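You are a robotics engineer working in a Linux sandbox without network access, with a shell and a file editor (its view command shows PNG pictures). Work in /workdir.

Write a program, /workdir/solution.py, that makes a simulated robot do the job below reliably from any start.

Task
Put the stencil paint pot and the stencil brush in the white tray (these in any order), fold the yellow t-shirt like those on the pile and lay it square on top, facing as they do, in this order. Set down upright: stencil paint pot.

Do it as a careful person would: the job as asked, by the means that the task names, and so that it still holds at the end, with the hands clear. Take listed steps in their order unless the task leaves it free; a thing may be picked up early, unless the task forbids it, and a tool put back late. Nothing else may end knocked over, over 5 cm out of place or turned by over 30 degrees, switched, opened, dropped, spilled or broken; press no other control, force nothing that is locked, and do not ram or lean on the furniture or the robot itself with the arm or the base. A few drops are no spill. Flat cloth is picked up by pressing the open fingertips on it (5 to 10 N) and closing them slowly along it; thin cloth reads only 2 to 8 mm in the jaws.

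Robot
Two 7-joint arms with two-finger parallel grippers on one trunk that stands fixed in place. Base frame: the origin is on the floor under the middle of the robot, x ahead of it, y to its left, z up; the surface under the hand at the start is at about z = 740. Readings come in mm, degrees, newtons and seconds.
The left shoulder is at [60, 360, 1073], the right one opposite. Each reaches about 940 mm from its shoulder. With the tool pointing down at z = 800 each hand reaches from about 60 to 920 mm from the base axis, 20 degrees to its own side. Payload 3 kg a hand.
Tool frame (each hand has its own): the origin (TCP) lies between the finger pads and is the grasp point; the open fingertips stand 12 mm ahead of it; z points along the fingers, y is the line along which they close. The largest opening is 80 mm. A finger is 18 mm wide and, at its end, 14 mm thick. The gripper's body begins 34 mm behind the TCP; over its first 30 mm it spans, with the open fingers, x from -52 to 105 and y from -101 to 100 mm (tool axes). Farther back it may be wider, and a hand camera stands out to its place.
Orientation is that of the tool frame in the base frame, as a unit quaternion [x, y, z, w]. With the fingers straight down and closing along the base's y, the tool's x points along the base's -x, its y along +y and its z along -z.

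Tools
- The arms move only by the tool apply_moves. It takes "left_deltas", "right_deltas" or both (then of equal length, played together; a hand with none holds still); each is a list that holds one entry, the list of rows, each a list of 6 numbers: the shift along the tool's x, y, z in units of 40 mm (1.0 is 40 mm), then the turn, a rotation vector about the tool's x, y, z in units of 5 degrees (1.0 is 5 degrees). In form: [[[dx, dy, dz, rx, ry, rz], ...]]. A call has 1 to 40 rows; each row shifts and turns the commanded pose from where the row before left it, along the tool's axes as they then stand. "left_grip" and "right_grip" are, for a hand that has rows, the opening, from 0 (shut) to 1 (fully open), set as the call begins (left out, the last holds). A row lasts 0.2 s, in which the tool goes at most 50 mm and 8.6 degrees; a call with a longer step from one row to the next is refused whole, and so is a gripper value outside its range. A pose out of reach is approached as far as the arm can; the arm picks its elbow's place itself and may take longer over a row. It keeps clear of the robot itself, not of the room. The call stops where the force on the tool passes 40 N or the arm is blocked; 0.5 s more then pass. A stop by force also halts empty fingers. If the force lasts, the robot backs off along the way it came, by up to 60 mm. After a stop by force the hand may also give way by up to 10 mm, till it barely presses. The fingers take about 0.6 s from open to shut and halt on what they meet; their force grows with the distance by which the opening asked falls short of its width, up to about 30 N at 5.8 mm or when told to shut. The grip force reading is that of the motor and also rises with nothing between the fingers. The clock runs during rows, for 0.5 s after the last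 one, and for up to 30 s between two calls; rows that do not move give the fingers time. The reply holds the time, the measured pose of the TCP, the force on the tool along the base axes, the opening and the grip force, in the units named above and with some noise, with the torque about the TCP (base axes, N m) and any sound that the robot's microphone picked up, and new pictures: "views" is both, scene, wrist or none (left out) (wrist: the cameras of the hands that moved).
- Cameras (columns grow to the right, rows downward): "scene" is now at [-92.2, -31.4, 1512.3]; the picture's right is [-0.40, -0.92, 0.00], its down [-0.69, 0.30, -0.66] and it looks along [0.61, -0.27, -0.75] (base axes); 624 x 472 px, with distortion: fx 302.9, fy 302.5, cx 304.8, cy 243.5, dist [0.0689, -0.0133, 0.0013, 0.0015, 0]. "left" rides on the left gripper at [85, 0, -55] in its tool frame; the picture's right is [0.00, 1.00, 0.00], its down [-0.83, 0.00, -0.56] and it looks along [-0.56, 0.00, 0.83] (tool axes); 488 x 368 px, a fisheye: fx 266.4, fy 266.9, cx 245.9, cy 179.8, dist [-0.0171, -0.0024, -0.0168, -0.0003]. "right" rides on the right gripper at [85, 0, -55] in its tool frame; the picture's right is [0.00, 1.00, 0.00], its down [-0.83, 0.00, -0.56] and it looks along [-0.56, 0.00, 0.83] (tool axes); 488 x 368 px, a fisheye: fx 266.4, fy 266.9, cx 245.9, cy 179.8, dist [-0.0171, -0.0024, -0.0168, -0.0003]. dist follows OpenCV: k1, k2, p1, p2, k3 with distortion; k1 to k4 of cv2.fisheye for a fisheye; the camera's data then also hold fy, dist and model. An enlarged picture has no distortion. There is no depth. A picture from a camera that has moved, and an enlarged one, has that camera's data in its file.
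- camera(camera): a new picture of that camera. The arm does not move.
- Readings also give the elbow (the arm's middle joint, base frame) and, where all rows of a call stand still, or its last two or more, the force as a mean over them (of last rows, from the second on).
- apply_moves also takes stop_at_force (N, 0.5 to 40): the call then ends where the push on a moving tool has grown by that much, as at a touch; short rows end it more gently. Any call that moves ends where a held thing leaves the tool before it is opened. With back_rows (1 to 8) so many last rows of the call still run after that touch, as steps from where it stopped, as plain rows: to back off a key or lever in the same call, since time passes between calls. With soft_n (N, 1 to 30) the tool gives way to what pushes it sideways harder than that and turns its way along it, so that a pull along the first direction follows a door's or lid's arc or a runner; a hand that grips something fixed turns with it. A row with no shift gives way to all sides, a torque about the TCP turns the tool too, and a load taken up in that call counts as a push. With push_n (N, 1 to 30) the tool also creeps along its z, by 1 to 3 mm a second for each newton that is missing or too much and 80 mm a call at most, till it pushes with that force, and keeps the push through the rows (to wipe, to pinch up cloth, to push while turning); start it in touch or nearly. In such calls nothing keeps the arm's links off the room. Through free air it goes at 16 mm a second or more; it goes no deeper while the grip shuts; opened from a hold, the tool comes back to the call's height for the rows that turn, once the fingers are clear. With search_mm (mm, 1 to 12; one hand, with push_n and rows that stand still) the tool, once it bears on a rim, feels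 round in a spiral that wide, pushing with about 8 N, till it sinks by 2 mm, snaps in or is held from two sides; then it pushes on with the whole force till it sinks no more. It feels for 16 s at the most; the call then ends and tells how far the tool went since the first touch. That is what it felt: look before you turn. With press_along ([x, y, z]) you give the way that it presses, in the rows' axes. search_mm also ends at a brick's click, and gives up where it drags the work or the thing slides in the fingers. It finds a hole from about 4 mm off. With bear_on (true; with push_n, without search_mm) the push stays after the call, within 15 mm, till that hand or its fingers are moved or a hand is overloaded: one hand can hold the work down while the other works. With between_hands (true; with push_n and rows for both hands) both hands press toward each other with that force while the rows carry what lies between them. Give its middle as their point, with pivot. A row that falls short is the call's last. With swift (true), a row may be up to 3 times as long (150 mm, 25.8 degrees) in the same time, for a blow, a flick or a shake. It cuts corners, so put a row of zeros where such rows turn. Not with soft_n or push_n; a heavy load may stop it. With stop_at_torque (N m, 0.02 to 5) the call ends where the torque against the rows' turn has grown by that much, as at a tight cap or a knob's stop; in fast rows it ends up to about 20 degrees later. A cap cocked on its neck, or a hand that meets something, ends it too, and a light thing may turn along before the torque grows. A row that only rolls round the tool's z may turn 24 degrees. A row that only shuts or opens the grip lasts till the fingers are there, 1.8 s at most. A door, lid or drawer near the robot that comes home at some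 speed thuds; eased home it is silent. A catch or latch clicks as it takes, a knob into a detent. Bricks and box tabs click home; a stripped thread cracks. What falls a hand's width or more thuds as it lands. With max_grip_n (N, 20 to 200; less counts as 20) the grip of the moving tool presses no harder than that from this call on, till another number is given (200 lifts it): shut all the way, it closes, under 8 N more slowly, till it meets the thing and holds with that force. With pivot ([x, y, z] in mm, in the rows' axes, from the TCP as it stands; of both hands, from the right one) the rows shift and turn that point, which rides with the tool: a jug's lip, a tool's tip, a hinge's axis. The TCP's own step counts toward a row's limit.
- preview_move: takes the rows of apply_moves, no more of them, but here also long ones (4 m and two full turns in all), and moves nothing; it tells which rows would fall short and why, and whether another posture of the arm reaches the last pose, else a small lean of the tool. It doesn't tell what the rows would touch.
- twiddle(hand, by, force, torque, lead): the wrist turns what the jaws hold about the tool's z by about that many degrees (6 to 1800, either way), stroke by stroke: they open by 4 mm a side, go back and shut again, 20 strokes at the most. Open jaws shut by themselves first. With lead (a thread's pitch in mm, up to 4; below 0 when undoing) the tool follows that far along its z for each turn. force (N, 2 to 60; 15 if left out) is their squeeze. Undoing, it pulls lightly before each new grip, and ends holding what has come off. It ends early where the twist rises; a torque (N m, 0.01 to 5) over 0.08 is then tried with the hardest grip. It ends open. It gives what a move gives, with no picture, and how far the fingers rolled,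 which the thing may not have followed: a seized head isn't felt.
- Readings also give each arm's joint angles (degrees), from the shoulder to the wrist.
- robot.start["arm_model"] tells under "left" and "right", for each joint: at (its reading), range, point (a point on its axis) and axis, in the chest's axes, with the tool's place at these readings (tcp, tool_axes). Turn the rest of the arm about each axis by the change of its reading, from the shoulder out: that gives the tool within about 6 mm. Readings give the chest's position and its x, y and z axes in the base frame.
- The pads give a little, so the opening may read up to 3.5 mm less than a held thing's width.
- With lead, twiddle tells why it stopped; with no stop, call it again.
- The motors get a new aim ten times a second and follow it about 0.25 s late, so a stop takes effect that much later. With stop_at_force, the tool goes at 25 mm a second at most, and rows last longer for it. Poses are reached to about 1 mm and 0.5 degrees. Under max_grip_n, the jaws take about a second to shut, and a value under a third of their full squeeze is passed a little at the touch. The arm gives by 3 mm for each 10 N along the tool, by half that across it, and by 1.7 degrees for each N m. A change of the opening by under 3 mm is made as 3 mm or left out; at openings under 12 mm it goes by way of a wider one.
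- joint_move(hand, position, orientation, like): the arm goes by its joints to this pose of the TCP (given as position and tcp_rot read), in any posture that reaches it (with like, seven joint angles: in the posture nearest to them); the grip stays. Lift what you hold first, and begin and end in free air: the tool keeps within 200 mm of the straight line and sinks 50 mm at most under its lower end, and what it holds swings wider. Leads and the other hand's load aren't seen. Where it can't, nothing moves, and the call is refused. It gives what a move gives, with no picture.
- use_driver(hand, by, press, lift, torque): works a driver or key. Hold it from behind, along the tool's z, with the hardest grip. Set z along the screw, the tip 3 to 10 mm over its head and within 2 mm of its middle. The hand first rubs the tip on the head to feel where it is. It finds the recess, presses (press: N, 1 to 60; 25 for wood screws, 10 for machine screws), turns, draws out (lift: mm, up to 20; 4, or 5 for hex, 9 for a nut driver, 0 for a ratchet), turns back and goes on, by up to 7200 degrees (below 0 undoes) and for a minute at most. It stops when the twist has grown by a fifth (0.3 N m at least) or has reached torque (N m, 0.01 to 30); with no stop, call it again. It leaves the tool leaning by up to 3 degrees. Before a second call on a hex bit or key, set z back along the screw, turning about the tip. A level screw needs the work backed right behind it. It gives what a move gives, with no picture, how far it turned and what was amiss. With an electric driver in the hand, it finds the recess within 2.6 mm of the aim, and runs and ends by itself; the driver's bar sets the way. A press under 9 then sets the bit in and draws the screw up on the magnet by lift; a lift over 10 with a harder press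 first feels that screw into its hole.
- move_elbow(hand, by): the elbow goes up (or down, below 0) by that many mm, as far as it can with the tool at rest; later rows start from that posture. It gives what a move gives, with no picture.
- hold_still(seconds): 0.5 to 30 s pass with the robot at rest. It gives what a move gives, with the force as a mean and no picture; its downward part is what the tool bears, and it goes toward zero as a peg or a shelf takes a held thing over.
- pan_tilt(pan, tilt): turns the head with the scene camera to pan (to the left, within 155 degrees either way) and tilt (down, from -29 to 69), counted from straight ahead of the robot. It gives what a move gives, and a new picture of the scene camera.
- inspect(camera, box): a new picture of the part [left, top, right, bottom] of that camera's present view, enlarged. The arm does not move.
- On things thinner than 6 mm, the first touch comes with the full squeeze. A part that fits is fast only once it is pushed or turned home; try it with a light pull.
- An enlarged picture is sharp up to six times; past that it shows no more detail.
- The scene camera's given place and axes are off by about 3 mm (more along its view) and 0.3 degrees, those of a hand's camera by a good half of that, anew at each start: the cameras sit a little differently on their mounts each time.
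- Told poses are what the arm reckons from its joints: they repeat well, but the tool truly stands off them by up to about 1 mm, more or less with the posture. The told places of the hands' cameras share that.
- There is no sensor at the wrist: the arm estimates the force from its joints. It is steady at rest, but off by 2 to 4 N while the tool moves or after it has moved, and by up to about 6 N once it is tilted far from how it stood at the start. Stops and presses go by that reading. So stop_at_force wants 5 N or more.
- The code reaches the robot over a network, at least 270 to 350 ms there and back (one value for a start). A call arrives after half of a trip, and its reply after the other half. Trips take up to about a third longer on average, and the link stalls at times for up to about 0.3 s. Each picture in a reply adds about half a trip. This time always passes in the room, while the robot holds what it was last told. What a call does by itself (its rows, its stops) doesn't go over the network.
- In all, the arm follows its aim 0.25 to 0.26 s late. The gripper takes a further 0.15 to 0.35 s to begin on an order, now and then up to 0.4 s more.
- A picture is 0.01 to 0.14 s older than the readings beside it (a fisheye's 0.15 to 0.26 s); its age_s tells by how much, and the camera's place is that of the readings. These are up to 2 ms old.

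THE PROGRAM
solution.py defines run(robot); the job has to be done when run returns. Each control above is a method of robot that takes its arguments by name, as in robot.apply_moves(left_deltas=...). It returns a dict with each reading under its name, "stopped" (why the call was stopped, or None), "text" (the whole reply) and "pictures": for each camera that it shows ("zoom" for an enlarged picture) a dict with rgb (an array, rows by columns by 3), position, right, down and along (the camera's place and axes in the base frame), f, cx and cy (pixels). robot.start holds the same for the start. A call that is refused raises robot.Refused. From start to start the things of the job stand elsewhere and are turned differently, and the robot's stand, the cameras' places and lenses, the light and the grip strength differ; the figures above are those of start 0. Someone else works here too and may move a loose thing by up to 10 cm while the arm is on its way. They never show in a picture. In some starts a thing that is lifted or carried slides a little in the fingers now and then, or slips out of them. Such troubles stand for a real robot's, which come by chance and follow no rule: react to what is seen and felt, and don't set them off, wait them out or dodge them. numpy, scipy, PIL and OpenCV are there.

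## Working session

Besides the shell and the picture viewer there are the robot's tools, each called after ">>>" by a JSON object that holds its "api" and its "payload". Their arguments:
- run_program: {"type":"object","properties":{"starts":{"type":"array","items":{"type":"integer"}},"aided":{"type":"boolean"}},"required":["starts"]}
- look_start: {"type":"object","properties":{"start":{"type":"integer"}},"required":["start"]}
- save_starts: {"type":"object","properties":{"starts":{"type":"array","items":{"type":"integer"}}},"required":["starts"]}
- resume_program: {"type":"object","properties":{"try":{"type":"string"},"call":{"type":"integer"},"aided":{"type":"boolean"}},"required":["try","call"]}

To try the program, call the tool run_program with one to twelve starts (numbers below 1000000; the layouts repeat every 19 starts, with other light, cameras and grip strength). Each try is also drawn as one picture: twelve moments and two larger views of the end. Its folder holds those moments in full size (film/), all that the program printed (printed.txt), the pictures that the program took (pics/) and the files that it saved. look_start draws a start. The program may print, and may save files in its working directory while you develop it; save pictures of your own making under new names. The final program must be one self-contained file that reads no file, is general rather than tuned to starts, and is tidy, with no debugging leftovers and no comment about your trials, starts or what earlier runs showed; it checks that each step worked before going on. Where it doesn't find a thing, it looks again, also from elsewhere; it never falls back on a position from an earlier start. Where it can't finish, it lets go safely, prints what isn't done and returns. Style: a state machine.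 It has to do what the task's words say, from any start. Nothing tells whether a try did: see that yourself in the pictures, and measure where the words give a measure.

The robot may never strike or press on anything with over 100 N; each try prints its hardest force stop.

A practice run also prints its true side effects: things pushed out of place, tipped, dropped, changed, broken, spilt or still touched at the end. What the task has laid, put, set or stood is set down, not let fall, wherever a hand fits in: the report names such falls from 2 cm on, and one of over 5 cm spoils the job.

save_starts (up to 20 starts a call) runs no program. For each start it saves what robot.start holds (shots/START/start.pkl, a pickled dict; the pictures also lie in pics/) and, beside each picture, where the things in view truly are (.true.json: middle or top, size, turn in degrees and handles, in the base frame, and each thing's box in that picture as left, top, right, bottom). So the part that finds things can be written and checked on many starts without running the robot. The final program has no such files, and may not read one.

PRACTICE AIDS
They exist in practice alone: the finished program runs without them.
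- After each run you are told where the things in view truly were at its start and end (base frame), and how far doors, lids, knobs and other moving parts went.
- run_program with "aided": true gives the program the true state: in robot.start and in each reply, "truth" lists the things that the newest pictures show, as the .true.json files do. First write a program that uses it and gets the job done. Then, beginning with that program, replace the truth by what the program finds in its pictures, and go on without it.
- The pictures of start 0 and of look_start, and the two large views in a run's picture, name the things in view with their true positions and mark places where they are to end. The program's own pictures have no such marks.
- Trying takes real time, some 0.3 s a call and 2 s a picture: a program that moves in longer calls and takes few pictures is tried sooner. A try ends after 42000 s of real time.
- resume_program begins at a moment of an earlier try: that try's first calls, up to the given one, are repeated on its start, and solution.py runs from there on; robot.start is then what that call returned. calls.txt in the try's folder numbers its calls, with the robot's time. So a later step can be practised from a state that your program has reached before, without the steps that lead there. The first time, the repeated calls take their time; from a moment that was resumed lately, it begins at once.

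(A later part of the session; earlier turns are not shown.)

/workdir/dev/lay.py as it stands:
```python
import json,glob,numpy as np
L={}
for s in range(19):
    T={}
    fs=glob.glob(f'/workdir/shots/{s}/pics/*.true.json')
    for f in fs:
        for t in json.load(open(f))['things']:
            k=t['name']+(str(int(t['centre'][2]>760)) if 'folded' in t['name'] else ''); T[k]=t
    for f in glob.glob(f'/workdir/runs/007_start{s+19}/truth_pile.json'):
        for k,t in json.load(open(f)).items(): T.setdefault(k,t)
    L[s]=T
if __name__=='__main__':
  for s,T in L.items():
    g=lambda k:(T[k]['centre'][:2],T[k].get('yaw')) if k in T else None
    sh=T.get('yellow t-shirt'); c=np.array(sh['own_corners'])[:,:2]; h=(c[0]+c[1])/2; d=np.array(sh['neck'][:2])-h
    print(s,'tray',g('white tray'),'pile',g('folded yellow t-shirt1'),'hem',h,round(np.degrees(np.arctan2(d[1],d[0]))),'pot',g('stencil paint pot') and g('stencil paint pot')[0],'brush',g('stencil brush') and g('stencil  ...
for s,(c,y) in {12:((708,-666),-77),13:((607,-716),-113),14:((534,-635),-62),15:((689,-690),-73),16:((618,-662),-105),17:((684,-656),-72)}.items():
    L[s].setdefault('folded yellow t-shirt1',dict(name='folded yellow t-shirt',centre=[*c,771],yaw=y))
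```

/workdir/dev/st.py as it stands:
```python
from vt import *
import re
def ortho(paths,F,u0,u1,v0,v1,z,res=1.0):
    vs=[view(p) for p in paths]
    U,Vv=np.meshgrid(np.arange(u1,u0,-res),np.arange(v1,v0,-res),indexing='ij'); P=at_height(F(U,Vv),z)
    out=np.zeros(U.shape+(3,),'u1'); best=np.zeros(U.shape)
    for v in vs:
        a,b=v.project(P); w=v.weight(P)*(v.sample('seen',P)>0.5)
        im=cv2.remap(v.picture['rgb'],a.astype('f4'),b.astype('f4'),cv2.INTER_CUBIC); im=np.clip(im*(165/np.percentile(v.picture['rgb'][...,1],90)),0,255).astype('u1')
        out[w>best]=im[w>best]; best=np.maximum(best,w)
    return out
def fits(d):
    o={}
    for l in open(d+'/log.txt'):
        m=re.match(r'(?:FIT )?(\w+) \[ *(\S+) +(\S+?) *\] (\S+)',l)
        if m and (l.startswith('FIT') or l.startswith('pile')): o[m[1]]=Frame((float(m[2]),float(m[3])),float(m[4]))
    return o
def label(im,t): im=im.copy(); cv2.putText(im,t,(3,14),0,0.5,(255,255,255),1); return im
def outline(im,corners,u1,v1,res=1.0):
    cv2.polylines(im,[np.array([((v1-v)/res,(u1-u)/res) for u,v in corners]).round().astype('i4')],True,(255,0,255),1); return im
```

```bash
cd /workdir/dev; diff old/p4_021.py old/p4_025.py; diff old/p5_021.py old/p5_025.py; cat w_log.py; cat build.sh mk.sh
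```

```text
78c78
< HEM_SPREAD = 70.0                # the hands hold the hem this far to each side
---
> SPREAD = 70.0                    # side by side, the hands hold an edge this far from its middle
87a88,93
> def abreast(frame, u, z, lean=0, spread=SPREAD + 2, aside=20):
>     """The hands side by side on a line across the frame. The left leans aside, which keeps the wrists apart."""
>     return dict(left=pose(frame(u, spread), z, frame.angle - 90, -lean * frame.u - aside * frame.v),
>                 right=pose(frame(u, -spread), z, frame.angle + 90, -lean * frame.u))
> 
> 
112,113c118,119
<              ('left', 10, HEM_SPREAD), ('right', 10, -HEM_SPREAD), ('right', 225 - HEM_DRAG, 0),
<              ('left', 410 - HEM_DRAG, HEM_SPREAD), ('right', 410 - HEM_DRAG, -HEM_SPREAD)]
---
>              ('left', 10, SPREAD), ('right', 10, -SPREAD), ('right', 225 - HEM_DRAG, 0),
>              ('left', 410 - HEM_DRAG, SPREAD), ('right', 410 - HEM_DRAG, -SPREAD)]
124a131,132
>         margins += [hand_room(origins + axes(u, SPREAD + 8), TABLE, angle - 90, 42, np.r_[tray_walls(tray), obstacles])
>                     for u in (10, 120, 300)]
130d137
< 
133,134c140,141
< EDGE_INSET = 12.0                # the hand holds the folded shirt this far inside its lower edge
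< ROLL = 215.0                     # turned over, that edge has come this far beyond the collar
---
> EDGE_INSET = 12.0                # the hands hold the folded shirt this far inside its lower edge
> HANG_CLEAR = 28.0
136a144
> TOW_HEIGHT = 80.0
142,143c150,151
< def plan_tow(arms, shirt, along, pile, tray, table_edge):
<     """The frame from which to turn the folded shirt over, and the hand's frames from there to the pile.
---
> def plan_tow(arms, edge, pile, tray):
>     """The hand's frames from the shirt's lower edge to the pile.
145c153
<     The shirt trails the hand like a cart, so its own way is an arc that ends square to the pile's left side.
---
>     The shirt trails the hand like a cart. Its own way is the gentlest curve that ends square to the pile's left side.
151c159
<     last = Frame(last, bearing(reachable(pile(150, 120)) - last))
---
>     first, last = edge.moved(-TOW_LEAD, 0), Frame(last, bearing(reachable(pile(150, 120)) - last))
153,168c161,171
<     for radius in (200, 300, 450):
<         for turn in range(-30, 95, 5):
<             side = radius if turn >= 0 else -radius
<             arc = [last.moved(0, -side, t).moved(0, side) for t in np.linspace(turn, 0, 2 + abs(turn) * radius // 1000)]
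<             hand = [frame.moved(TOW_LEAD, 0) for frame in arc]
<             for straight in (0, 60, 120):
<                 start = hand[0].moved(-straight - ROLL - along / 2 - 8, 0)
<                 swept = np.r_[along_outline(start.moved(130, 0).place(rectangle((along + 260, 190))), spacing=30)[0],
<                               [frame(0, 100) for frame in hand]]
<                 margin = min(0, box_distance(tray, TRAY, swept).min() - 25, swept[:, 0].min() - table_edge,
<                              reach_margin(arms, 'right', start(vec(0, -along / 2), 0)).min(),
<                              TOW_REACH + 2 - max(arms.radius('right', frame.origin) for frame in hand))
<                 effort = 0.03 * length(start.origin - shirt.origin) + 0.1 * abs(start.angle - shirt.angle)
<                 plans.append((3 * margin - effort - 60 * abs(turn) / radius, start, hand))
<     _, start, hand = max(plans, key=lambda plan: plan[0])
<     return start, hand[1:] + [Frame(reachable(pile(u, v)), pile.angle + turn) for u, v, turn in ONTO_PILE]
---
>     for out in range(100, 1300, 100):
>         for into in range(100, 1300, 100):
>             curve = CubicHermiteSpline([0, 1], [first.origin, last.origin], [out * first.u, into * last.u])
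>             cart = [Frame(curve(share), bearing(curve(share, 1))) for share in np.linspace(0, 1, 17)]
>             hand = [frame.moved(TOW_LEAD, 0) for frame in cart]
>             bend = max(abs(wrap(b.angle - a.angle)) / length(b.origin - a.origin) for a, b in zip(cart, cart[1:]))
>             margin = min(0, box_distance(tray, TRAY, [frame(0, 100) for frame in hand]).min() - 25,
>                          TOW_REACH + 2 - max(arms.radius('right', frame.origin) for frame in hand))
>             plans.append((0.005 * margin - bend, hand[1:]))
>     way = max(plans, key=lambda plan: plan[0])[1] + [pile.moved(*step) for step in ONTO_PILE]
>     return [Frame(reachable(frame.origin), frame.angle) for frame in way]
406a407,422
>     def pinch_abreast(self, frame, z, opening):
>         """Pinch up an edge that runs across the frame's origin, with the hands side by side."""
>         arms = self.arms
>         arms.move(abreast(frame, 0, 840, spread=SPREAD + 8), abreast(frame, 0, z, spread=SPREAD, aside=0), grip=opening)
>         self.pinch(HANDS, opening)
>         self.draw(abreast(frame, 2, 775, aside=4), abreast(frame, 2, 815), step=28)
> 
>     def part_hands(self, frame, u):
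>         """Lift the hands from where they have laid an edge down, and park the left one."""
>         arms = self.arms
>         arms.move(abreast(frame, u, CLOTH_Z + 60, 10), abreast(frame, u - 20, 880, spread=SPREAD + 8),
>                   abreast(frame, u - 60, 960, spread=130))
>         for h in HANDS:
>             arms.untwist(h)
>         arms.move(dict(left=LEFT_PARKED))
> 
412,421c428,431
< 
<         def hold(u, z, spread=HEM_SPREAD + 2, lean=0):
<             return dict(left=pose(strip(u, spread), z, strip.angle - 90, -lean * strip.u),
<                         right=pose(strip(u, -spread), z, strip.angle + 90, -lean * strip.u))
< 
<         arms.move(dict(left=pose(strip(0, 110), 900, strip.angle - 90), right=pose(strip(200, -80), 900, strip.angle + 90)),
<                   hold(6, 840, 78), hold(6, CLOTH_Z + 5, HEM_SPREAD), grip=36)
<         self.pinch(HANDS, 36)
<         self.draw(hold(10, 775), hold(10, 815), step=28)
<         reply = self.draw(*[hold(u, CLOTH_Z + dz) for u, dz in ((10, 205), (60, 200), (120, 175))], step=28, views='wrist')
---
>         arms.move(dict(left=abreast(strip, 6, 880, spread=110)['left'], right=abreast(strip, 200, 900)['right']))
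>         self.pinch_abreast(strip.moved(6, 0), CLOTH_Z + 5, opening=36)
>         reply = self.draw(*[abreast(strip, u, CLOTH_Z + dz) for u, dz in ((10, 205), (60, 200), (120, 175))],
>                           step=28, views='wrist')
425c435
<         fit = Fit(self.views(reply, *HANDS), 'cloth', TABLE + 7, strip, lambda: collar_end, reaches=(45, 25, 12, 12))
---
>         fit = Fit(self.views(reply, *HANDS), 'cloth', TABLE + 7, strip, lambda: collar_end)
427,428c437,439
<         end = SHIRT_LENGTH - 33
<         self.draw(hold(end - 95, CLOTH_Z + 140), hold(end - 35, CLOTH_Z + 80, lean=5), hold(end, CLOTH_Z + 24, lean=10), step=28)
---
>         end = strip.moved(SHIRT_LENGTH - 33, 0)
>         lay = ((-95, 140, 0), (-35, 80, 5), (0, 24, 10))
>         self.draw(*[abreast(end, u, CLOTH_Z + dz, lean) for u, dz, lean in lay], step=28)
431,435c442,443
<         arms.move(hold(end + 30, CLOTH_Z + 18, lean=10), step=15)      # wipes the pinched creases out
<         arms.move(hold(end + 35, CLOTH_Z + 60, lean=10), hold(end + 15, 880, 78), hold(end - 60, 970, 130))
<         for h in HANDS:
<             arms.untwist(h)
<         arms.move(dict(left=LEFT_PARKED))
---
>         arms.move(abreast(end, 30, CLOTH_Z + 18, 10), step=15)      # wipes the pinched creases out
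>         self.part_hands(end, 35)
439c447
<         """Measure the folded shirt on the table."""
---
>         """Measure the folded shirt on the table; the view that showed it."""
443c451,452
<             fit = find_folded([view.without(self.pile.place(rectangle(FOLDED)), PILE_TOP)], self.shirt)
---
>             view = view.without(self.pile.place(rectangle(FOLDED)), PILE_TOP)
>             fit = find_folded([view], self.shirt)
446c455,456
<                 return
---
>                 self.lower_edge = fit.frame.moved(EDGE_INSET - fit.sizes[0] / 2, 0)
>                 return view
454,457c464
<         outline = self.shirt.place(rectangle(self.size))
<         self.pile = self.look_at_pile(self.pile, outline) or self.search_pile(outline)
<         self.tow_start, self.tow_way = plan_tow(self.arms, self.shirt, self.size[0], self.pile, self.tray, self.table_edge)
<         return self.line_up
---
>         return self.turn_over
461,474c468,487
<     def line_up(self):
<         """Slide and turn the folded shirt to where its way onto the pile begins."""
<         arms, now, goal = self.arms, self.shirt, self.tow_start
<         if now.near(goal, 15, 5):
<             return self.turn_over
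<         way, turn = goal.origin - now.origin, wrap(goal.angle - now.angle)
<         beyond_reach = np.clip(arms.radius('right', goal.origin) - 765, 0, 50)
<         lead = unit(way) * min(length(way) / 5, 25) - arms.outward('right', goal.origin) * beyond_reach
<         press = Frame((0, 0), now.angle + turn / 2).local(lead)
<         frames = [now.toward(goal, share) for share in np.linspace(0, 1, 2 + int(abs(turn) / 15))]
<         self.slide([pose(frame.place(press), CLOTH_Z + 10, frame.angle) for frame in frames], opening=OPEN)
<         self.shirt = goal
<         self.look_at_folded()
<         return self.line_up
---
>     def turn_over(self):
>         """Lift the folded shirt by its lower edge and lay it down on its back."""
>         arms, edge, hang = self.arms, self.lower_edge, self.size[0] - EDGE_INSET
>         arms.move(dict(left=abreast(edge, 0, 900, spread=130)['left'], right=abreast(edge, 0, 900)['right']))
>         self.pinch_abreast(edge, CLOTH_Z + 10, opening=45)
>         end = edge.moved(hang - 65, 0)
>         lay = [(-hang - 5, hang + HANG_CLEAR, 0), (15 - hang, hang - 5 + min(0, HANG_CLEAR), 0), (-130, 140, 0), (-70, 85, 5), (-20, 45, 10), (0, 30, 12)]
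>         self.draw(abreast(edge, -20, 870), *[abreast(end, u, TABLE + dz, lean) for u, dz, lean in lay], step=25)
>         self.release(30)
>         self.shirt, self.begin_again = end.moved(EDGE_INSET - self.size[0] / 2, 0, 180), self.check_turn
>         self.part_hands(end, 12)
>         return self.check_turn
> 
>     def check_turn(self):
>         view = self.look_at_folded()
>         if middle_of([view], 'red', self.shirt, 110, TABLE + 22)[1] < 2000:
>             raise Trouble('the t-shirt did not turn over')
>         outline = self.shirt.place(rectangle(self.size))
>         self.pile = self.look_at_pile(self.pile, outline) or self.search_pile(outline)
>         return self.tow
481,496d493
<     def turn_over(self):
<         """Draw the lower edge over the collar in a low arc, which rolls the shirt face up."""
<         arms, at = self.arms, self.at_edge
<         edge, end = self.shirt.moved(EDGE_INSET - self.size[0] / 2, 0), self.size[0] - EDGE_INSET + ROLL
<         arms.move(at(edge, 0, 850, 6), at(edge, 0, CLOTH_Z + 10, 6), grip=45)
<         self.pinch(['right'], 45)
<         self.draw(at(edge, 0, 775, 6), at(edge, 15, TABLE + 85), step=25)
<         self.begin_again = self.give_up_tow
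<         arc = ((70, 130, 0), (150, 150, -5), (250, 150, -10), (330, 132, -15), (end, 80, -15))
<         reply = self.draw(*[at(edge, u, TABLE + z, lean) for u, z, lean in arc], step=25, views='wrist')
<         behind = Map(self.views(reply, 'right'), edge.moved(end, 0), (-180, -160), (-60, 20), TABLE + 10)
<         if behind['table'].sum() > behind['cloth'].sum():      # the collar is still tucked under
<             self.draw(at(edge, end - 60, TABLE + 175, -10), at(edge, end - 30, TABLE + 150, -10),
<                       at(edge, end + 10, TABLE + 80, -15), step=25)
<         return self.tow
< 
502c499,502
<         arms, at, end = self.arms, self.at_edge, self.tow_way[-1]
---
>         arms, at, edge = self.arms, self.at_edge, self.lower_edge.moved(0, 0, -180)
>         edge = Frame(edge.origin, wrap(edge.angle))
>         way = plan_tow(arms, edge, self.pile, self.tray)
>         end = way[-1]
506c506
<             return min(np.interp(to_pile, [25, 90], [PILE_TOP + 80, TABLE + 70]),
---
>             return min(np.interp(to_pile, [25, 90], [PILE_TOP + TOW_HEIGHT, TABLE + 55]),
509c509,512
<         self.draw(*[at(frame, 0, height(frame), -15) for frame in self.tow_way], step=28)
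---
>         arms.move(at(edge, 0, 850, -6), at(edge, 0, CLOTH_Z + 10, -6), grip=45)
>         self.pinch(['right'], 45)
>         self.begin_again = self.give_up_tow
>         self.draw(at(edge, 0, 775, -6), *[at(frame, 0, height(frame), -15) for frame in way], step=28)
512a516
>         arms.untwist('right')
520c524
<         if area < 2000 or length(self.pile.local(flower) - PRINT_ON_PILE) > 25 or overhang > 25:
---
>         if area < 2000 or length(self.pile.local(flower) - PRINT_ON_PILE) > 35 or overhang > 25:


# ---- development wrapper
import os, time, traceback
T0 = time.time(); LOG = open('log.txt', 'w'); START = int(os.getcwd().split('start')[-1]); TRUTH = {}
def log(*a): print(*[np.round(x, 1) if isinstance(x, (np.ndarray, float)) else x for x in a], file=LOG, flush=True)
def fr(F): return f'{F.origin.round(1)} {F.angle:.1f}'
_call = Arms.call
def call(s, name, **k):
    rep = _call(s, name, **k); st = s.state; s.n = getattr(s, 'n', 0)+1
    for t in rep.get('truth', None) or []: TRUTH[t['name']+(str(int(t['centre'][2] > 760)) if 'folded' in t['name'] else '')] = t
    hs = [h for h in HANDS if h+'_deltas' in k or k.get('hand') == h]
    log('  ', s.n, name[:5], 't', st['t'], 'w%.0f' % (time.time()-T0), *[f"| {h[0]} {' '.join('%.0f' % x for x in s.pose(h))} F{st[h+'_contact_force'][2]} gap {st[h+'_finger_gap']} q {np.round(st[h+'_joint angles'])[[0, 1, 2, 4, 5]].astype(int)} el {np.round(st[h+'_elbow'][1:]).astype(int)}" for h in hs], 'STOP '+rep['stopped'][:70] if rep.get('stopped') else '', *rep.get('pictures', {}))
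    for l in rep['text'].split('\n'):
        if any(w in l for w in ('reach', 'short', 'sound', 'heard')): log('   NOTE', l)
    return rep
Arms.call = call
_fit = Fit.__init__
def fit_init(s, *a, **k): _fit(s, *a, **k); log('   fit', fr(s.frame), s.sizes, 'agree %.2f' % s.agreement)
Fit.__init__ = fit_init
_find = find_item
def find_item(view, item, *a):
    f = _find(view, item, *a); t = TRUTH.get(item.name)
    log('   item', item.name, f and (f.upright, fr(f.frame)), 'truth', t and (t['centre'], t['tilt']), 'ERR %.1f' % length(f.frame.origin-t['centre'][:2]) if f and t else '')
    return f
def wrap_state(name):
    inner = getattr(Job, name)
    def state(s):
        log('STATE', name)
        try: nxt = inner(s)
        except (Setback, Trouble) as e: log('RAISED', repr(e)); log('TRUTH', TRUTH.get('yellow t-shirt')); raise
        if name == 'check_first_side': log('FIT A', fr(s.shirt))
        if name == 'check_second_side': log('FIT B', fr(s.strip))
        if name == 'check_fold': log('FIT package', fr(s.shirt))
        if name == 'check_turn': log('FIT turned', fr(s.shirt)); log('pile', fr(s.pile))
        if name == 'check_tray': log('tray', fr(s.tray), TRUTH.get('white tray', {}).get('centre'))
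        if name in ('check_second_side', 'check_fold', 'check_turn', 'check_pile'): log('TRUTH', TRUTH.get('yellow t-shirt'))
        return HOOK(s, name, nxt)
    state.__name__ = name; setattr(Job, name, state)
for _n in 'look_around look_for_item pick_up roll_clear stand_up put_in_tray check_tray prepare_fold draw_nearer fold_first_side check_first_side fold_second_side check_second_side fold_hem check_fold turn_over check_turn tow check_pile'.split(): wrap_state(_n)
def HOOK(s, name, nxt): return nxt
def run(robot):
    try: Job(robot).run()
    except Exception as e: log(traceback.format_exc()); print('ERROR', repr(e)[:100])
#!/bin/bash
cd /workdir/dev; cat p0_head.py p1_arms.py p2_see.py p3_find.py p4_fold.py p5_job.py "$@" > ../solution.py
#!/bin/bash
# mock on the given starts, two at a time
cd /workdir; printf '%s\n' "$@" | xargs -P2 -I{} sh -c 'OMP_NUM_THREADS=1 OPENBLAS_NUM_THREADS=1 python3 dev/mock.py {} > /tmp/mock_{}.txt 2>&1'
for k in "$@"; do cut -c1-170 /tmp/mock_$k.txt | awk '/^MOCK/{n++; if(n<3)print; next}{print $0 (n?" mock lines " n:""); n=0}'; done
```

```bash
cd /workdir/dev; cat x1.py; cat x_air.py; cat mock.py
```

```text
K = (START - 145) % 12
HANG_CLEAR = -25.0 if K % 3 == 1 else 28.0
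TOW_HEIGHT = 80.0 if K % 4 == 0 else 55.0
def zoom(s, p, tag):
    a = s.arms
    v = View(a.call('camera', camera='left')['pictures']['left'], True); x, y = v.project(p); w = int(np.clip(266*230/length(p-v.position), 45, 130))
    x, y = int(np.clip(x, w, 487-w)), int(np.clip(y, w, 367-w)); a.call('inspect', camera='left', box=[x-w, y-w, x+w, y+w]); log('ZOOM', tag)
def observe(s):
    b = bearing(s.pile.origin-(560, 60)); s.arms.move(dict(left=pose((560, 60), 1100, b, 25*heading(b))))
def reachable(s, xy, limit): return xy - s.arms.outward('right', xy) * max(0, s.arms.radius('right', xy) - limit)
def finish(s, tag):
    arms, at, end = s.arms, s.at_edge, s.pile.moved(-96, 0, -180)
    s.release(30)
    arms.move(at(end, 12, PILE_TOP + 70, -10), at(end, 0, 950)); arms.untwist('right')
    view = s.look_down('right', s.pile.origin, 1050, grip=OPEN); log('RESULT', tag); zoom(s, at_height(s.pile.origin, 800), 'done')
    t = TRUTH['yellow t-shirt']; log('OFF', tag, 'centre', s.pile.local(t['centre'][:2]), 'neck', s.pile.local(t['neck'][:2]), 'top', t['top_z'], 'open', t['lies_open'], 'slab', s.pile.local(TRUTH['folded yellow t-shirt1']['centre'][:2]), TRUTH['folded yellow t-shirt1']['yaw'])
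    return view
def hang_lay(s, far):
    at, P = s.at_edge, s.pile
    def on(u, dz, lean=-15): return at(Frame(reachable(s, P(u, 0), 905), P.angle-180), 0, PILE_TOP+dz, lean)
    s.draw(on(170 if far else 110, 250), step=28); zoom(s, at_height(P(110, 0), 900), 'hang')
    s.draw(*([on(170, 190), on(130, 140), on(50, 110)] if far else [on(100, 215), on(45, 165)]), on(-25, 92), step=25); zoom(s, at_height(P(30, 0), 830), 'half')
    s.draw(on(-72, 48), on(-96, 30), step=25)
def x_tow(s):
    arms, at, edge = s.arms, s.at_edge, s.lower_edge.moved(0, 0, -180); edge = Frame(edge.origin, wrap(edge.angle))
    log('VARIANT', K, HANG_CLEAR, 'tow' if K % 2 == 0 else 'hang', TOW_HEIGHT if K % 2 == 0 else K % 4 == 3)
    way = plan_tow(arms, edge, s.pile, s.tray); end = way[-1]
    def height(frame):
        to_pile = box_distance(s.pile, FOLDED, frame(-20, np.linspace(-92, 92, 7))).min()
        return min(np.interp(to_pile, [25, 90], [PILE_TOP + TOW_HEIGHT, TABLE + 55]), PILE_TOP + np.interp(length(frame.origin - end.origin), [0, 30, 150], [30, 47, 80]))
    arms.move(at(edge, 0, 850, -6), at(edge, 0, CLOTH_Z + 10, -6), grip=45)
    s.pinch(['right'], 45); s.begin_again = s.give_up_tow
    if K % 2 == 0:
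        W = [at(frame, 0, height(frame), -15) for frame in way]
        s.draw(at(edge, 0, 775, -6), *W[:-8], step=28); observe(s); zoom(s, at_height(way[-9](-80, 0), 800), 'edge')
        s.draw(*W[-8:-3], step=28); zoom(s, at_height(s.pile(70, 0), 820), 'half'); s.draw(*W[-3:], step=28)
    else:
        s.draw(at(edge, 0, 775, -6), at(edge, 10, 860, -6), at(edge, 60, 1000, -10), at(edge.moved(220, 0, -25), 0, PILE_TOP+250, -15), step=25); observe(s)
        hang_lay(s, K % 4 == 3)
    view = finish(s, 'first')
    t = TRUTH['yellow t-shirt']; c = s.pile.local(t['centre'][:2])
    m = Map([view], s.pile, (-160, -60), (-15, 15), PILE_TOP+15, cell=2.0)
    flower, _ = middle_of([view], 'red', s.pile, 170, PILE_TOP + 22); fl = s.pile.local(flower); log('flower', fl)
    edge = s.pile.moved(-98, np.clip(fl[1], -15, 15), -180)
    arms.move(at(edge, 0, 900, -6), at(edge, 0, PILE_TOP + 30, -6), grip=45)
    s.pinch(['right'], 45)
    s.draw(at(edge, 0, PILE_TOP+40, -6), at(edge, -20, PILE_TOP+130, -6), at(edge, -60, PILE_TOP+250, -10), step=25)
    far = K % 4 in (0, 1); log('VARIANT second', far)
    hang_lay(s, far); finish(s, 'second')
    return None
x_tow.__name__ = 'tow'; Job.tow = x_tow; wrap_state('tow')
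def run(robot):
    a = Arms(robot)
    V = [(-55, 0, 0, 0), (-55, -10, 10, 0), (-55, -15, 5, 0), (-55, 0, 15, 0), (-55, -8, 8, 6), (-55, 10, -10, 0), (-45, 0, 0, 0), (-55, -15, 15, 0), (-62, -12, 12, 0)]
    j = (START // 19) % 3
    for ang, ll, rl, aside in V[3*j:3*j+3]:
        strip = Frame((400, 50), ang); log('variant', ang, ll, rl, aside)
        def hold(u, z, spread=72, k=1, lean=0):
            return dict(left=pose(strip(u, spread), z, strip.angle - 90, -(k*ll or lean) * strip.u - k * aside * strip.v),
                        right=pose(strip(u, -spread), z, strip.angle + 90, -(k*rl or lean) * strip.u))
        try:
            a.move(dict(left=pose(strip(50, 0), 1020, strip.angle), right=pose(strip(390, 0), 1020, strip.angle + 180)), grip=36)
            for h in HANDS: a.untwist(h)
            a.move(dict(left=hold(6, 880, 110)['left'], right=hold(200, 900)['right']), hold(6, 840, 78), hold(6, 772, 70, 0))
            a.stay(HANDS, 15)
            a.move(hold(10, 790, k=0.3), hold(10, 815), step=28)
            a.move(*[hold(u, CLOTH_Z + dz) for u, dz in ((10, 205), (60, 200), (120, 175))], step=28)
            end = 415 - 118
            a.move(hold(end - 95, CLOTH_Z + 140), hold(end - 35, CLOTH_Z + 80, lean=5), hold(end, CLOTH_Z + 24, lean=10), step=28)
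            a.stay(HANDS, 5); a.move(hold(end + 30, CLOTH_Z + 18, lean=10), step=15)
        except Setback as e: log('SETBACK', e)
        p = a.pose('right'); a.move(dict(right=raised(p, 40)), dict(right=pose(p[:2] - 130 * strip.v, 950, p[3])))
        a.move(dict(left=raised(a.pose('left'), 150))); a.untwist('left'); a.untwist('right')
"""Kinematic stand-in for the robot: follows rows, checks limits, draws flat pictures."""
import sys, os, pickle, copy, numpy as np, cv2, runpy
from scipy.spatial.transform import Rotation as Rot
sys.path.insert(0,'/workdir/dev')
import kin, vt
from lay import L
class Refused(Exception): pass
class Mock:
    Refused = Refused
    def __init__(s, k):
        s.start = pickle.load(open(f'/workdir/shots/{k%19}/start.pkl','rb')); s.T = copy.deepcopy(L[k%19])
        s.T.setdefault('folded yellow t-shirt1', dict(name='folded yellow t-shirt', centre=[650,-700,771], yaw=-90))
        s.start['truth'] = list(s.T.values()); s.st = {k: v for k, v in s.start.items() if k != 'pictures'}
        s.p = {h: np.array(s.st[h+'_position'], float) for h in vt.HANDS}; s.R = {h: Rot.from_quat(s.st[h+'_tcp_rot']).as_matrix() for h in vt.HANDS}
        s.q = {h: s.st[h+'_joint angles'] for h in vt.HANDS}; s.n = 0; s.held = {}; s.stage = 0
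        s.shirt = vt.tframe(s.T['yellow t-shirt']).place(vt.SHIRT); s.scene = s.start['pictures']['scene']; s.flower = None
        s.pos = {n: np.array(s.T[n]['centre'][:2]+[740.]) for n in ('stencil brush', 'stencil paint pot')}
    def pic(s, c):
        p = dict(s.scene if c == 'scene' else s.start['pictures'][c])
        if c != 'scene':
            R = s.R[c]; p.update(position=s.p[c]+R@[85,0,-55], right=R@[0,1,0], down=R@[-.829,0,-.559], along=R@[-.559,0,.829])
        im = np.zeros_like(p['rgb']); im[:] = (150,140,120); p['rgb'] = im; v = vt.View.__new__(vt.View); v.picture = p; v.position = np.array(p['position'])
        def fill(P3, col, hull=False):
            a, b = v.project(P3); ok = a > -900; q = np.stack([a, b], -1)[ok]
            if len(q) < 3: return
            q = (q*16).astype('i4'); cv2.fillPoly(im, [cv2.convexHull(q) if hull else q], col, shift=4)
        def poly(c, z): return vt.at_height(vt.along_outline(c)[0], z)
        for x in range(230, 1130, 100):
            for y in range(-1180, 500, 100): fill(poly([(x,y+102),(x+102,y+102),(x+102,y),(x,y)], 740), (70,105,95))
        fill(poly(s.shirt, 743), (180,150,45))
        t = s.T['folded yellow t-shirt1']; F = vt.Frame(t['centre'][:2], t['yaw']+90); c_ = F.place(vt.folded(*vt.FOLDED))
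        fill(poly(c_, 762), (180,150,45)); ring = np.array([vt.heading(a) for a in range(0, 360, 15)])
        fill(vt.at_height(F(-66, 0)+40*ring, 782), (170,55,60))
        if s.flower is not None: fill(vt.at_height(s.flower+40*ring, 762 if s.stage == 4 else 800), (170,55,60))
        t = s.T['white tray']; c_ = vt.Frame(t['centre'][:2], t['yaw']).place(vt.rectangle(vt.TRAY)); fill(np.r_[poly(c_, 741), poly(c_, 780)], (190,180,162), True)
        for n, r, h, col in (('stencil brush', 13, 84, (150,105,65)), ('stencil paint pot', 21, 52, (160,45,45))):
            q = s.pos[n]; fill(np.r_[vt.at_height(q[:2]+r*ring, q[2]), vt.at_height(q[:2]+r*ring, q[2]+h)], col, True)
        return p
    def reply(s, cams=()):
        s.n += 1
        for h in vt.HANDS: s.st.update({h+'_position': s.p[h].round(1).tolist(), h+'_tcp_rot': Rot.from_matrix(s.R[h]).as_quat().tolist(), h+'_joint angles': np.round(s.q[h]).tolist(), h+'_elbow': kin.fk(h, s.q[h])[2][3].round().tolist()})
        for n in s.pos: s.T[n]['centre'][:2] = s.pos[n][:2].tolist()
        return dict(s.st, stopped=None, text='', pictures={c: s.pic(c) for c in cams}, truth=list(s.T.values()))
    def pan_tilt(s, pan, tilt):
        a = np.r_[np.cos(np.radians(tilt))*vt.heading(pan), -np.sin(np.radians(tilt))]; r = np.r_[vt.heading(pan-90), 0]
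        s.st['head pan, tilt'] = [pan, tilt]; s.scene = dict(s.scene, along=a, right=r, down=np.cross(a, r)); return s.reply(['scene'])
    def camera(s, camera): return s.reply([camera])
    def joint_move(s, hand, position, orientation, like):
        s.p[hand] = np.array(position, float); s.R[hand] = Rot.from_quat(orientation).as_matrix(); old = np.round(s.q[hand])
        s.q[hand], e = kin.ik(hand, like, s.p[hand], s.R[hand], it=100); s.st['t'] += 2
        if os.environ.get('V'): print('joint_move', s.n+1, hand, old, np.round(s.q[hand]), 'err %.0f' % e)
        return s.reply()
    def hold_still(s, seconds): return s.reply()
    def inspect(s, camera, box): return s.reply()
    def release(s, h):
        w = s.held.pop(h, None)
        if w in s.pos: s.pos[w][2] = 744
        if w != 'cloth' or 'cloth' in s.held.values(): return
        s.stage += 1; l, r = s.p['left'][:2], s.p['right'][:2]; P = s.prog
        if s.stage == 1: s.G = vt.Frame(l, vt.bearing(r-l)).moved(-18, 62); s.shirt = s.G.place(P['one_side_folded'](88, 90))
        if s.stage == 2: s.shirt = s.G.place(P['both_sides_folded'](185, 190, 448))
        if s.stage == 3: s.K = s.G.moved(448-115, 0); s.shirt = s.K.place(P['folded'](229, 189))
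        if s.stage >= 4:
            way = vt.bearing(-s.R['right'][:2, 0])-90
            s.K = vt.Frame((r if s.stage > 4 else (l+r)/2)-103*vt.heading(way), way+180); s.shirt = s.K.place(P['folded'](229, 189)); s.flower = s.K(-66, 0)
            s.T['yellow t-shirt'].update(centre=[*s.K(0, 0), 790], neck=[*s.K(100, 0), 790])
    def apply_moves(s, views='none', **k):
        hs = [h for h in vt.HANDS if h+'_deltas' in k]
        assert len({len(k[h+'_deltas'][0]) for h in hs}) == 1 and 1 <= len(k[hs[0]+'_deltas'][0]) <= 40
        for h in hs:
            g = k.get(h+'_grip')
            if g is not None:
                assert 0 <= g <= 1; s.st[h+'_finger_gap'] = 80*g
                if g > 0: s.release(h)
                else:
                    s.held[h] = next((n for n in s.pos if np.linalg.norm(s.pos[n][:2]-s.p[h][:2]) < 15), 'cloth')
                    s.st[h+'_finger_gap'] = {'cloth': 4.0, 'stencil brush': 23, 'stencil paint pot': 41.6}[s.held[h]]
            p0 = s.p[h].copy(); R0 = s.R[h].copy()
            if g == 0: s.grabbed = p0[:2]
            for row in k[h+'_deltas'][0]:
                assert all(type(x) is float for x in row); row = np.array(row)
                assert np.linalg.norm(row[:3])*40 <= 50 and np.linalg.norm(row[3:])*5 <= 8.6, row
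                s.p[h] = s.p[h]+s.R[h]@row[:3]*40; s.R[h] = s.R[h]@Rot.from_rotvec(np.radians(row[3:]*5)).as_matrix()
                s.q[h], e = kin.ik(h, s.q[h], s.p[h], s.R[h])
                el = kin.fk(h, s.q[h])[2][3]; s.worst = max(getattr(s, 'worst', (0,)), (round(el[1]), s.n+1, round(el[2]))); s.low = min(getattr(s, 'low', (9999,)), (round(el[2]), s.n+1, h))
                if e > 2 or abs(s.q[h][4]) > 100: print('MOCK call', s.n+1, h, s.p[h].round(), 'err %.0f' % e, np.round(s.q[h]))
            if s.held.get(h) in s.pos: s.pos[s.held[h]] += s.p[h]-p0; s.pos[s.held[h]][2] = max(744, s.pos[s.held[h]][2])
            if 'push_n' in k and h not in s.held and s.stage == 0: s.shirt = s.shirt+(s.p[h]-p0)[:2]
            if 'push_n' in k and h not in s.held and s.stage >= 3 and h == 'right':
                turn = vt.wrap(vt.bearing(s.R[h][:2, 0])-vt.bearing(R0[:2, 0])); s.K = vt.Frame(s.p[h][:2]+vt.Frame((0, 0), turn).place(s.K.origin-p0[:2]), s.K.angle+turn); s.shirt = s.K.place(s.prog['folded'](229, 189))
        if os.environ.get('V') == '2': print(s.n+1, *[(s.p[h].round(), np.round(s.q[h])) for h in hs])
        s.st['t'] += 0.2*len(k[hs[0]+'_deltas'][0])+0.8
        if s.stage == 2 and len(s.held) == 2 and s.p['left'][2] > 850 and not hasattr(s, 'dragged'):
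            s.dragged = 1; s.G = s.G.moved(-118, 0); s.shirt = s.shirt-118*s.G.u
        return s.reply({'none': [], 'scene': ['scene'], 'wrist': hs, 'both': ['scene']+hs}[views])
if __name__ == '__main__':
    for k in map(int, sys.argv[1:]):
        d = f'/tmp/mock/x_start{k}'; os.makedirs(d, exist_ok=True); os.chdir(d)
        m = Mock(k); m.prog = runpy.run_path('/workdir/solution.py'); m.prog['run'](m); print('start', k, 'calls', m.n, 't %.0f' % m.st['t'], 'elbow y', m.worst, 'z', m.low)
```

```bash
cd /workdir/dev; cat t24.py t25.py t28.py; ls ../runs | sed 's/_start.*//' | uniq -c | tail -8; ls ../runs/021_start138 ../runs/021_start138/pics | head -80; rm -f /tmp/m.png; cd /workdir; python3 dev/t25.py 021
```

```text
# final state sheet: ortho of last right picture in the pile frame
from st import *
import sys
run=sys.argv[1]; ims=[]
for d in sorted(glob.glob(f'/workdir/runs/{run}_*')):
    if len(sys.argv)>2 and d.split('start')[-1] not in sys.argv[2:]: continue
    F=fits(d).get('pile')
    if F is None: continue
    P=sorted(glob.glob(d+'/pics/*_right.png'))
    im=ortho([P[-1]],F,-165,165,-150,150,800,res=1.0)
    ims.append(label(outline(im,rectangle(FOLDED),165,150),d.split('start')[-1]))
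sheet(ims,4 if len(ims)>6 else 3,w=330)
# per start: strip, package (ortho), after roll (raw), final
from st import *
import sys
run=sys.argv[1]; ims=[]
for d in sorted(glob.glob(f'/workdir/runs/{run}_*')):
    if len(sys.argv)>2 and d.split('start')[-1] not in sys.argv[2:]: continue
    F=fits(d); P=sorted(glob.glob(d+'/pics/*_right.png')); L=open(d+'/log.txt').read().split('\n')
    # states of each right picture
    st=[]; cur=None
    for l in L:
        if l.startswith('STATE'): cur=l.split()[1]
        elif re.match(r'\s+\d+ \w+ t ',l) and re.search(r'(?<!\()right( |$)',l.split(']')[-1].replace('(right hand)','')): st.append(cur)
    P=P[-len(st):]
    pk=[p for p,s in zip(P,st) if s=='check_fold'][0]
    ims.append(label(ortho([pk],F['package'],-150,150,-150,150,756,res=1.0),d.split('start')[-1]))
    ro=[p for p,s in zip(P,st) if s=='turn_over']
    ims.append(load(ro[-1])['rgb'][:,60:428] if ro else np.zeros((300,300,3),'u1'))
    ims.append(outline(ortho([P[-1]],F['pile'],-150,150,-150,150,800,res=1.0),rectangle(FOLDED),150,150))
sheet(ims,6,w=260)
from st import *
import sys,ast
run=sys.argv[1]; ims=[]
for k in sys.argv[2:]:
    d=f'/workdir/runs/{run}_start{k}'; F=fits(d)['pile']; p=sorted(glob.glob(d+'/pics/*_right.png'))[-1]
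    t=ast.literal_eval([l for l in open(d+'/log.txt') if l.startswith('TRUTH')][-1][6:])
    v=view(p); im=cv2.resize(v.picture['rgb'],None,fx=2.5,fy=2.5,interpolation=cv2.INTER_CUBIC)
    def dots(P,c,r=3):
        a,b=v.project(np.array(P,float))
        for x,y in zip(a,b): cv2.circle(im,(int(x*2.5+1),int(y*2.5+1)),r,c,-1)
    dots(at_height(along_outline(F.place(rectangle(FOLDED)))[0],782),(255,0,255),1); dots([t['neck']],(0,0,255),4); dots(t['corners'],(255,255,255)); dots(t['own_corners'],(0,255,0))
    a,b=v.project(at_height(F.origin,790)); x,y=int(a*2.5),max(int(b*2.5),260)
    ims.append(label(im[y-260:y+260,x-260:x+260],k))
sheet(ims,3,w=520)
      6 019
      6 020
     12 021
      1 022
      1 023
      6 024
     12 025
      3 026
../runs/021_start138:
calls.txt
film
film.png
log.txt
pics
printed.txt
solution.py

../runs/021_start138/pics:
000_left.json
000_left.png
000_right.json
000_right.png
000_scene.json
000_scene.png
001_scene.json
001_scene.png
002_left.json
002_left.png
002_right.json
002_right.png
002_scene.json
002_scene.png
003_left.json
003_left.png
004_left.json
004_left.png
010_left.json
010_left.png
017_left.json
017_left.png
018_left.json
018_left.png
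019_left.json
019_left.png
025_left.json
025_left.png
032_left.json
032_left.png
033_left.json
033_left.png
033_right.json
033_right.png
033_scene.json
033_scene.png
034_right.json
034_right.png
042_left.json
042_left.png
042_right.json
042_right.png
042_scene.json
042_scene.png
043_left.json
043_left.png
043_right.json
043_right.png
056_left.json
056_left.png
056_right.json
056_right.png
066_left.json
066_left.png
066_right.json
066_right.png
073_left.json
073_left.png
073_right.json
073_right.png
083_right.json
083_right.png
084_right.json
084_right.png
090_right.json
090_right.png
098_right.json
098_right.png
103_right.json
103_right.png
```

View /tmp/m.png

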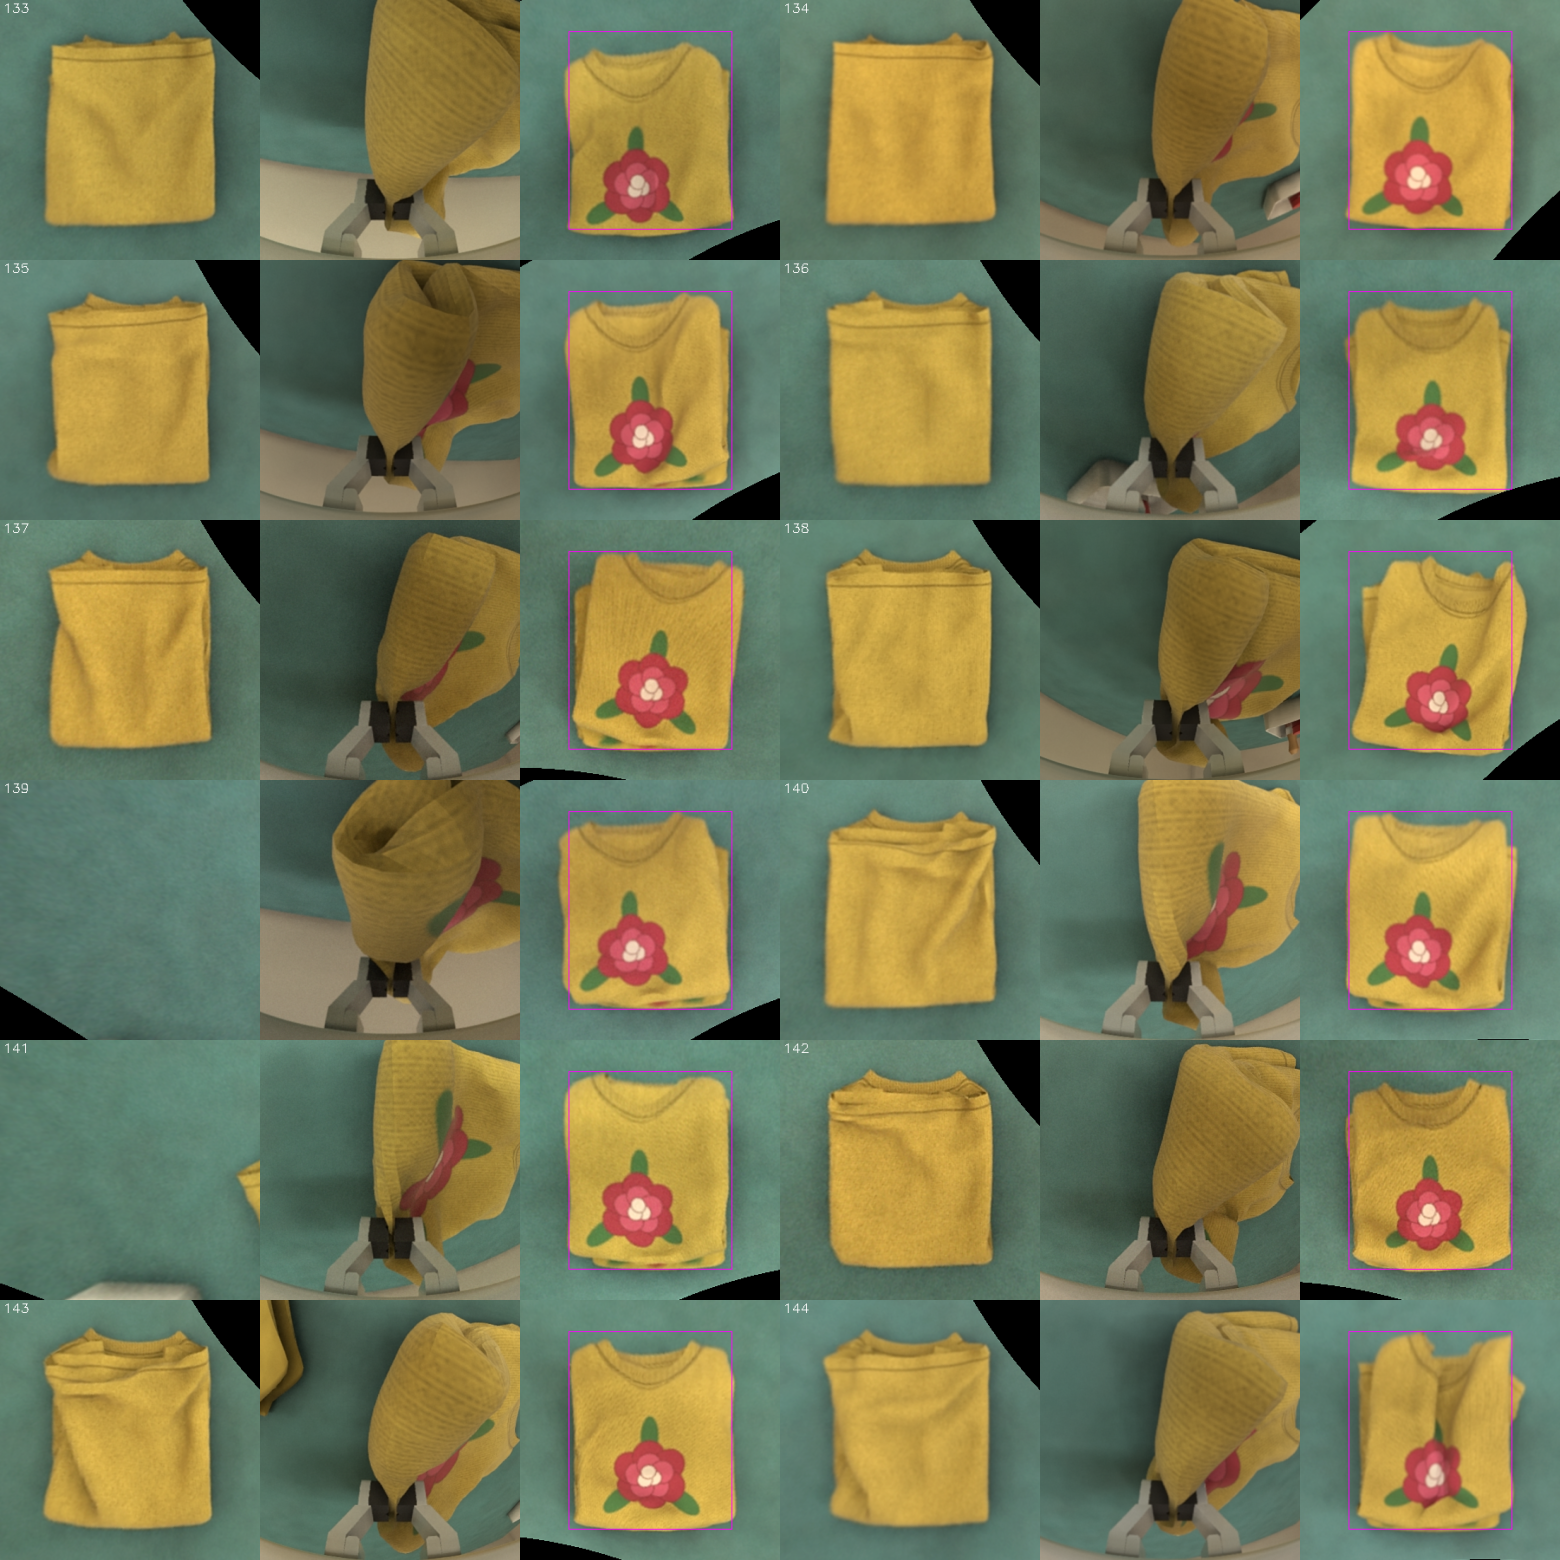

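```bash
cd /workdir/dev; cat t26.py; cat st.py | head -60; grep -h '^TRUTH' ../runs/021_start138/log.txt | tail -1; grep -h '^TRUTH' ../runs/021_start143/log.txt | tail -1;  rm -f /tmp/m.png; python3 t26.py 021
```

```text
from vt import *
from lay import L
import pickle
class R: pass
ims=[]
for k in range(19):
    r=R(); r.start=pickle.load(open(f'/workdir/shots/{k}/start.pkl','rb')); a=Arms(r)
    t=L[k].get('folded yellow t-shirt1')
    if not t: continue
    P=Frame(t['centre'][:2],wrap(t['yaw']+90)); t=L[k]['white tray']; T=Frame(t['centre'][:2],t['yaw'])
    edge=Frame((550,-175),-56); way=[edge]+plan_tow(a,edge,P,T)
    im=np.zeros((420,300,3),'u1')
    def pl(p,c,cl=False): cv2.polylines(im,[np.array([((x-250)/2.6,(150-y)/2.6) for x,y in p]).round().astype('i4')],cl,c,1)
    pl(P.place(rectangle(FOLDED)),(255,255,0),True); pl(T.place(rectangle(TRAY)),(255,255,255),True); pl([f.origin for f in way],(255,0,0))
    c=edge(-165,0); C=[c]
    for f,g in zip(way,way[1:]):
        for s in np.linspace(0,1,10):
            h=f.origin+s*(g.origin-f.origin)
            if length(h-c)>165: c=h-165*unit(h-c)
            C.append(c)
    pl(C,(0,255,0)); cv2.putText(im,f'{k} end {P.local(c).round()}',(3,14),0,0.5,(255,255,255),1); ims.append(im)
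sheet(ims,7,w=220)
from vt import *
import re
def ortho(paths,F,u0,u1,v0,v1,z,res=1.0):
    vs=[view(p) for p in paths]
    U,Vv=np.meshgrid(np.arange(u1,u0,-res),np.arange(v1,v0,-res),indexing='ij'); P=at_height(F(U,Vv),z)
    out=np.zeros(U.shape+(3,),'u1'); best=np.zeros(U.shape)
    for v in vs:
        a,b=v.project(P); w=v.weight(P)*(v.sample('seen',P)>0.5)
        im=cv2.remap(v.picture['rgb'],a.astype('f4'),b.astype('f4'),cv2.INTER_CUBIC); im=np.clip(im*(165/np.percentile(v.picture['rgb'][...,1],90)),0,255).astype('u1')
        out[w>best]=im[w>best]; best=np.maximum(best,w)
    return out
def fits(d):
    o={}
    for l in open(d+'/log.txt'):
        m=re.match(r'(?:FIT )?(\w+) \[ *(\S+) +(\S+?) *\] (\S+)',l)
        if m and (l.startswith('FIT') or l.startswith('pile')): o[m[1]]=Frame((float(m[2]),float(m[3])),float(m[4]))
    return o
def label(im,t): im=im.copy(); cv2.putText(im,t,(3,14),0,0.5,(255,255,255),1); return im
def outline(im,corners,u1,v1,res=1.0):
    cv2.polylines(im,[np.array([((v1-v)/res,(u1-u)/res) for u,v in corners]).round().astype('i4')],True,(255,0,255),1); return im
TRUTH {'name': 'yellow t-shirt', 'centre': [607.0, -542.0, 795.0], 'corners': [[500.0, -593.0, 814.0], [712.0, -639.0, 796.0], [716.0, -465.0, 791.0], [548.0, -431.0, 802.0]], 'top_z': 829.0, 'own_corners': [[707.0, -523.0, 787.0], [689.0, -609.0, 786.0], [634.0, -500.0, 791.0], [624.0, -616.0, 799.0]], 'lies_open': 0.27, 'neck': [710.0, -593.0, 783.0]}
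TRUTH {'name': 'yellow t-shirt', 'centre': [547.0, -655.0, 796.0], 'corners': [[423.0, -626.0, 798.0], [522.0, -780.0, 792.0], [684.0, -669.0, 791.0], [586.0, -522.0, 794.0]], 'top_z': 820.0, 'own_corners': [[605.0, -559.0, 792.0], [659.0, -646.0, 786.0], [541.0, -612.0, 790.0], [612.0, -687.0, 811.0]], 'lies_open': 0.27, 'neck': [638.0, -595.0, 783.0]}
```

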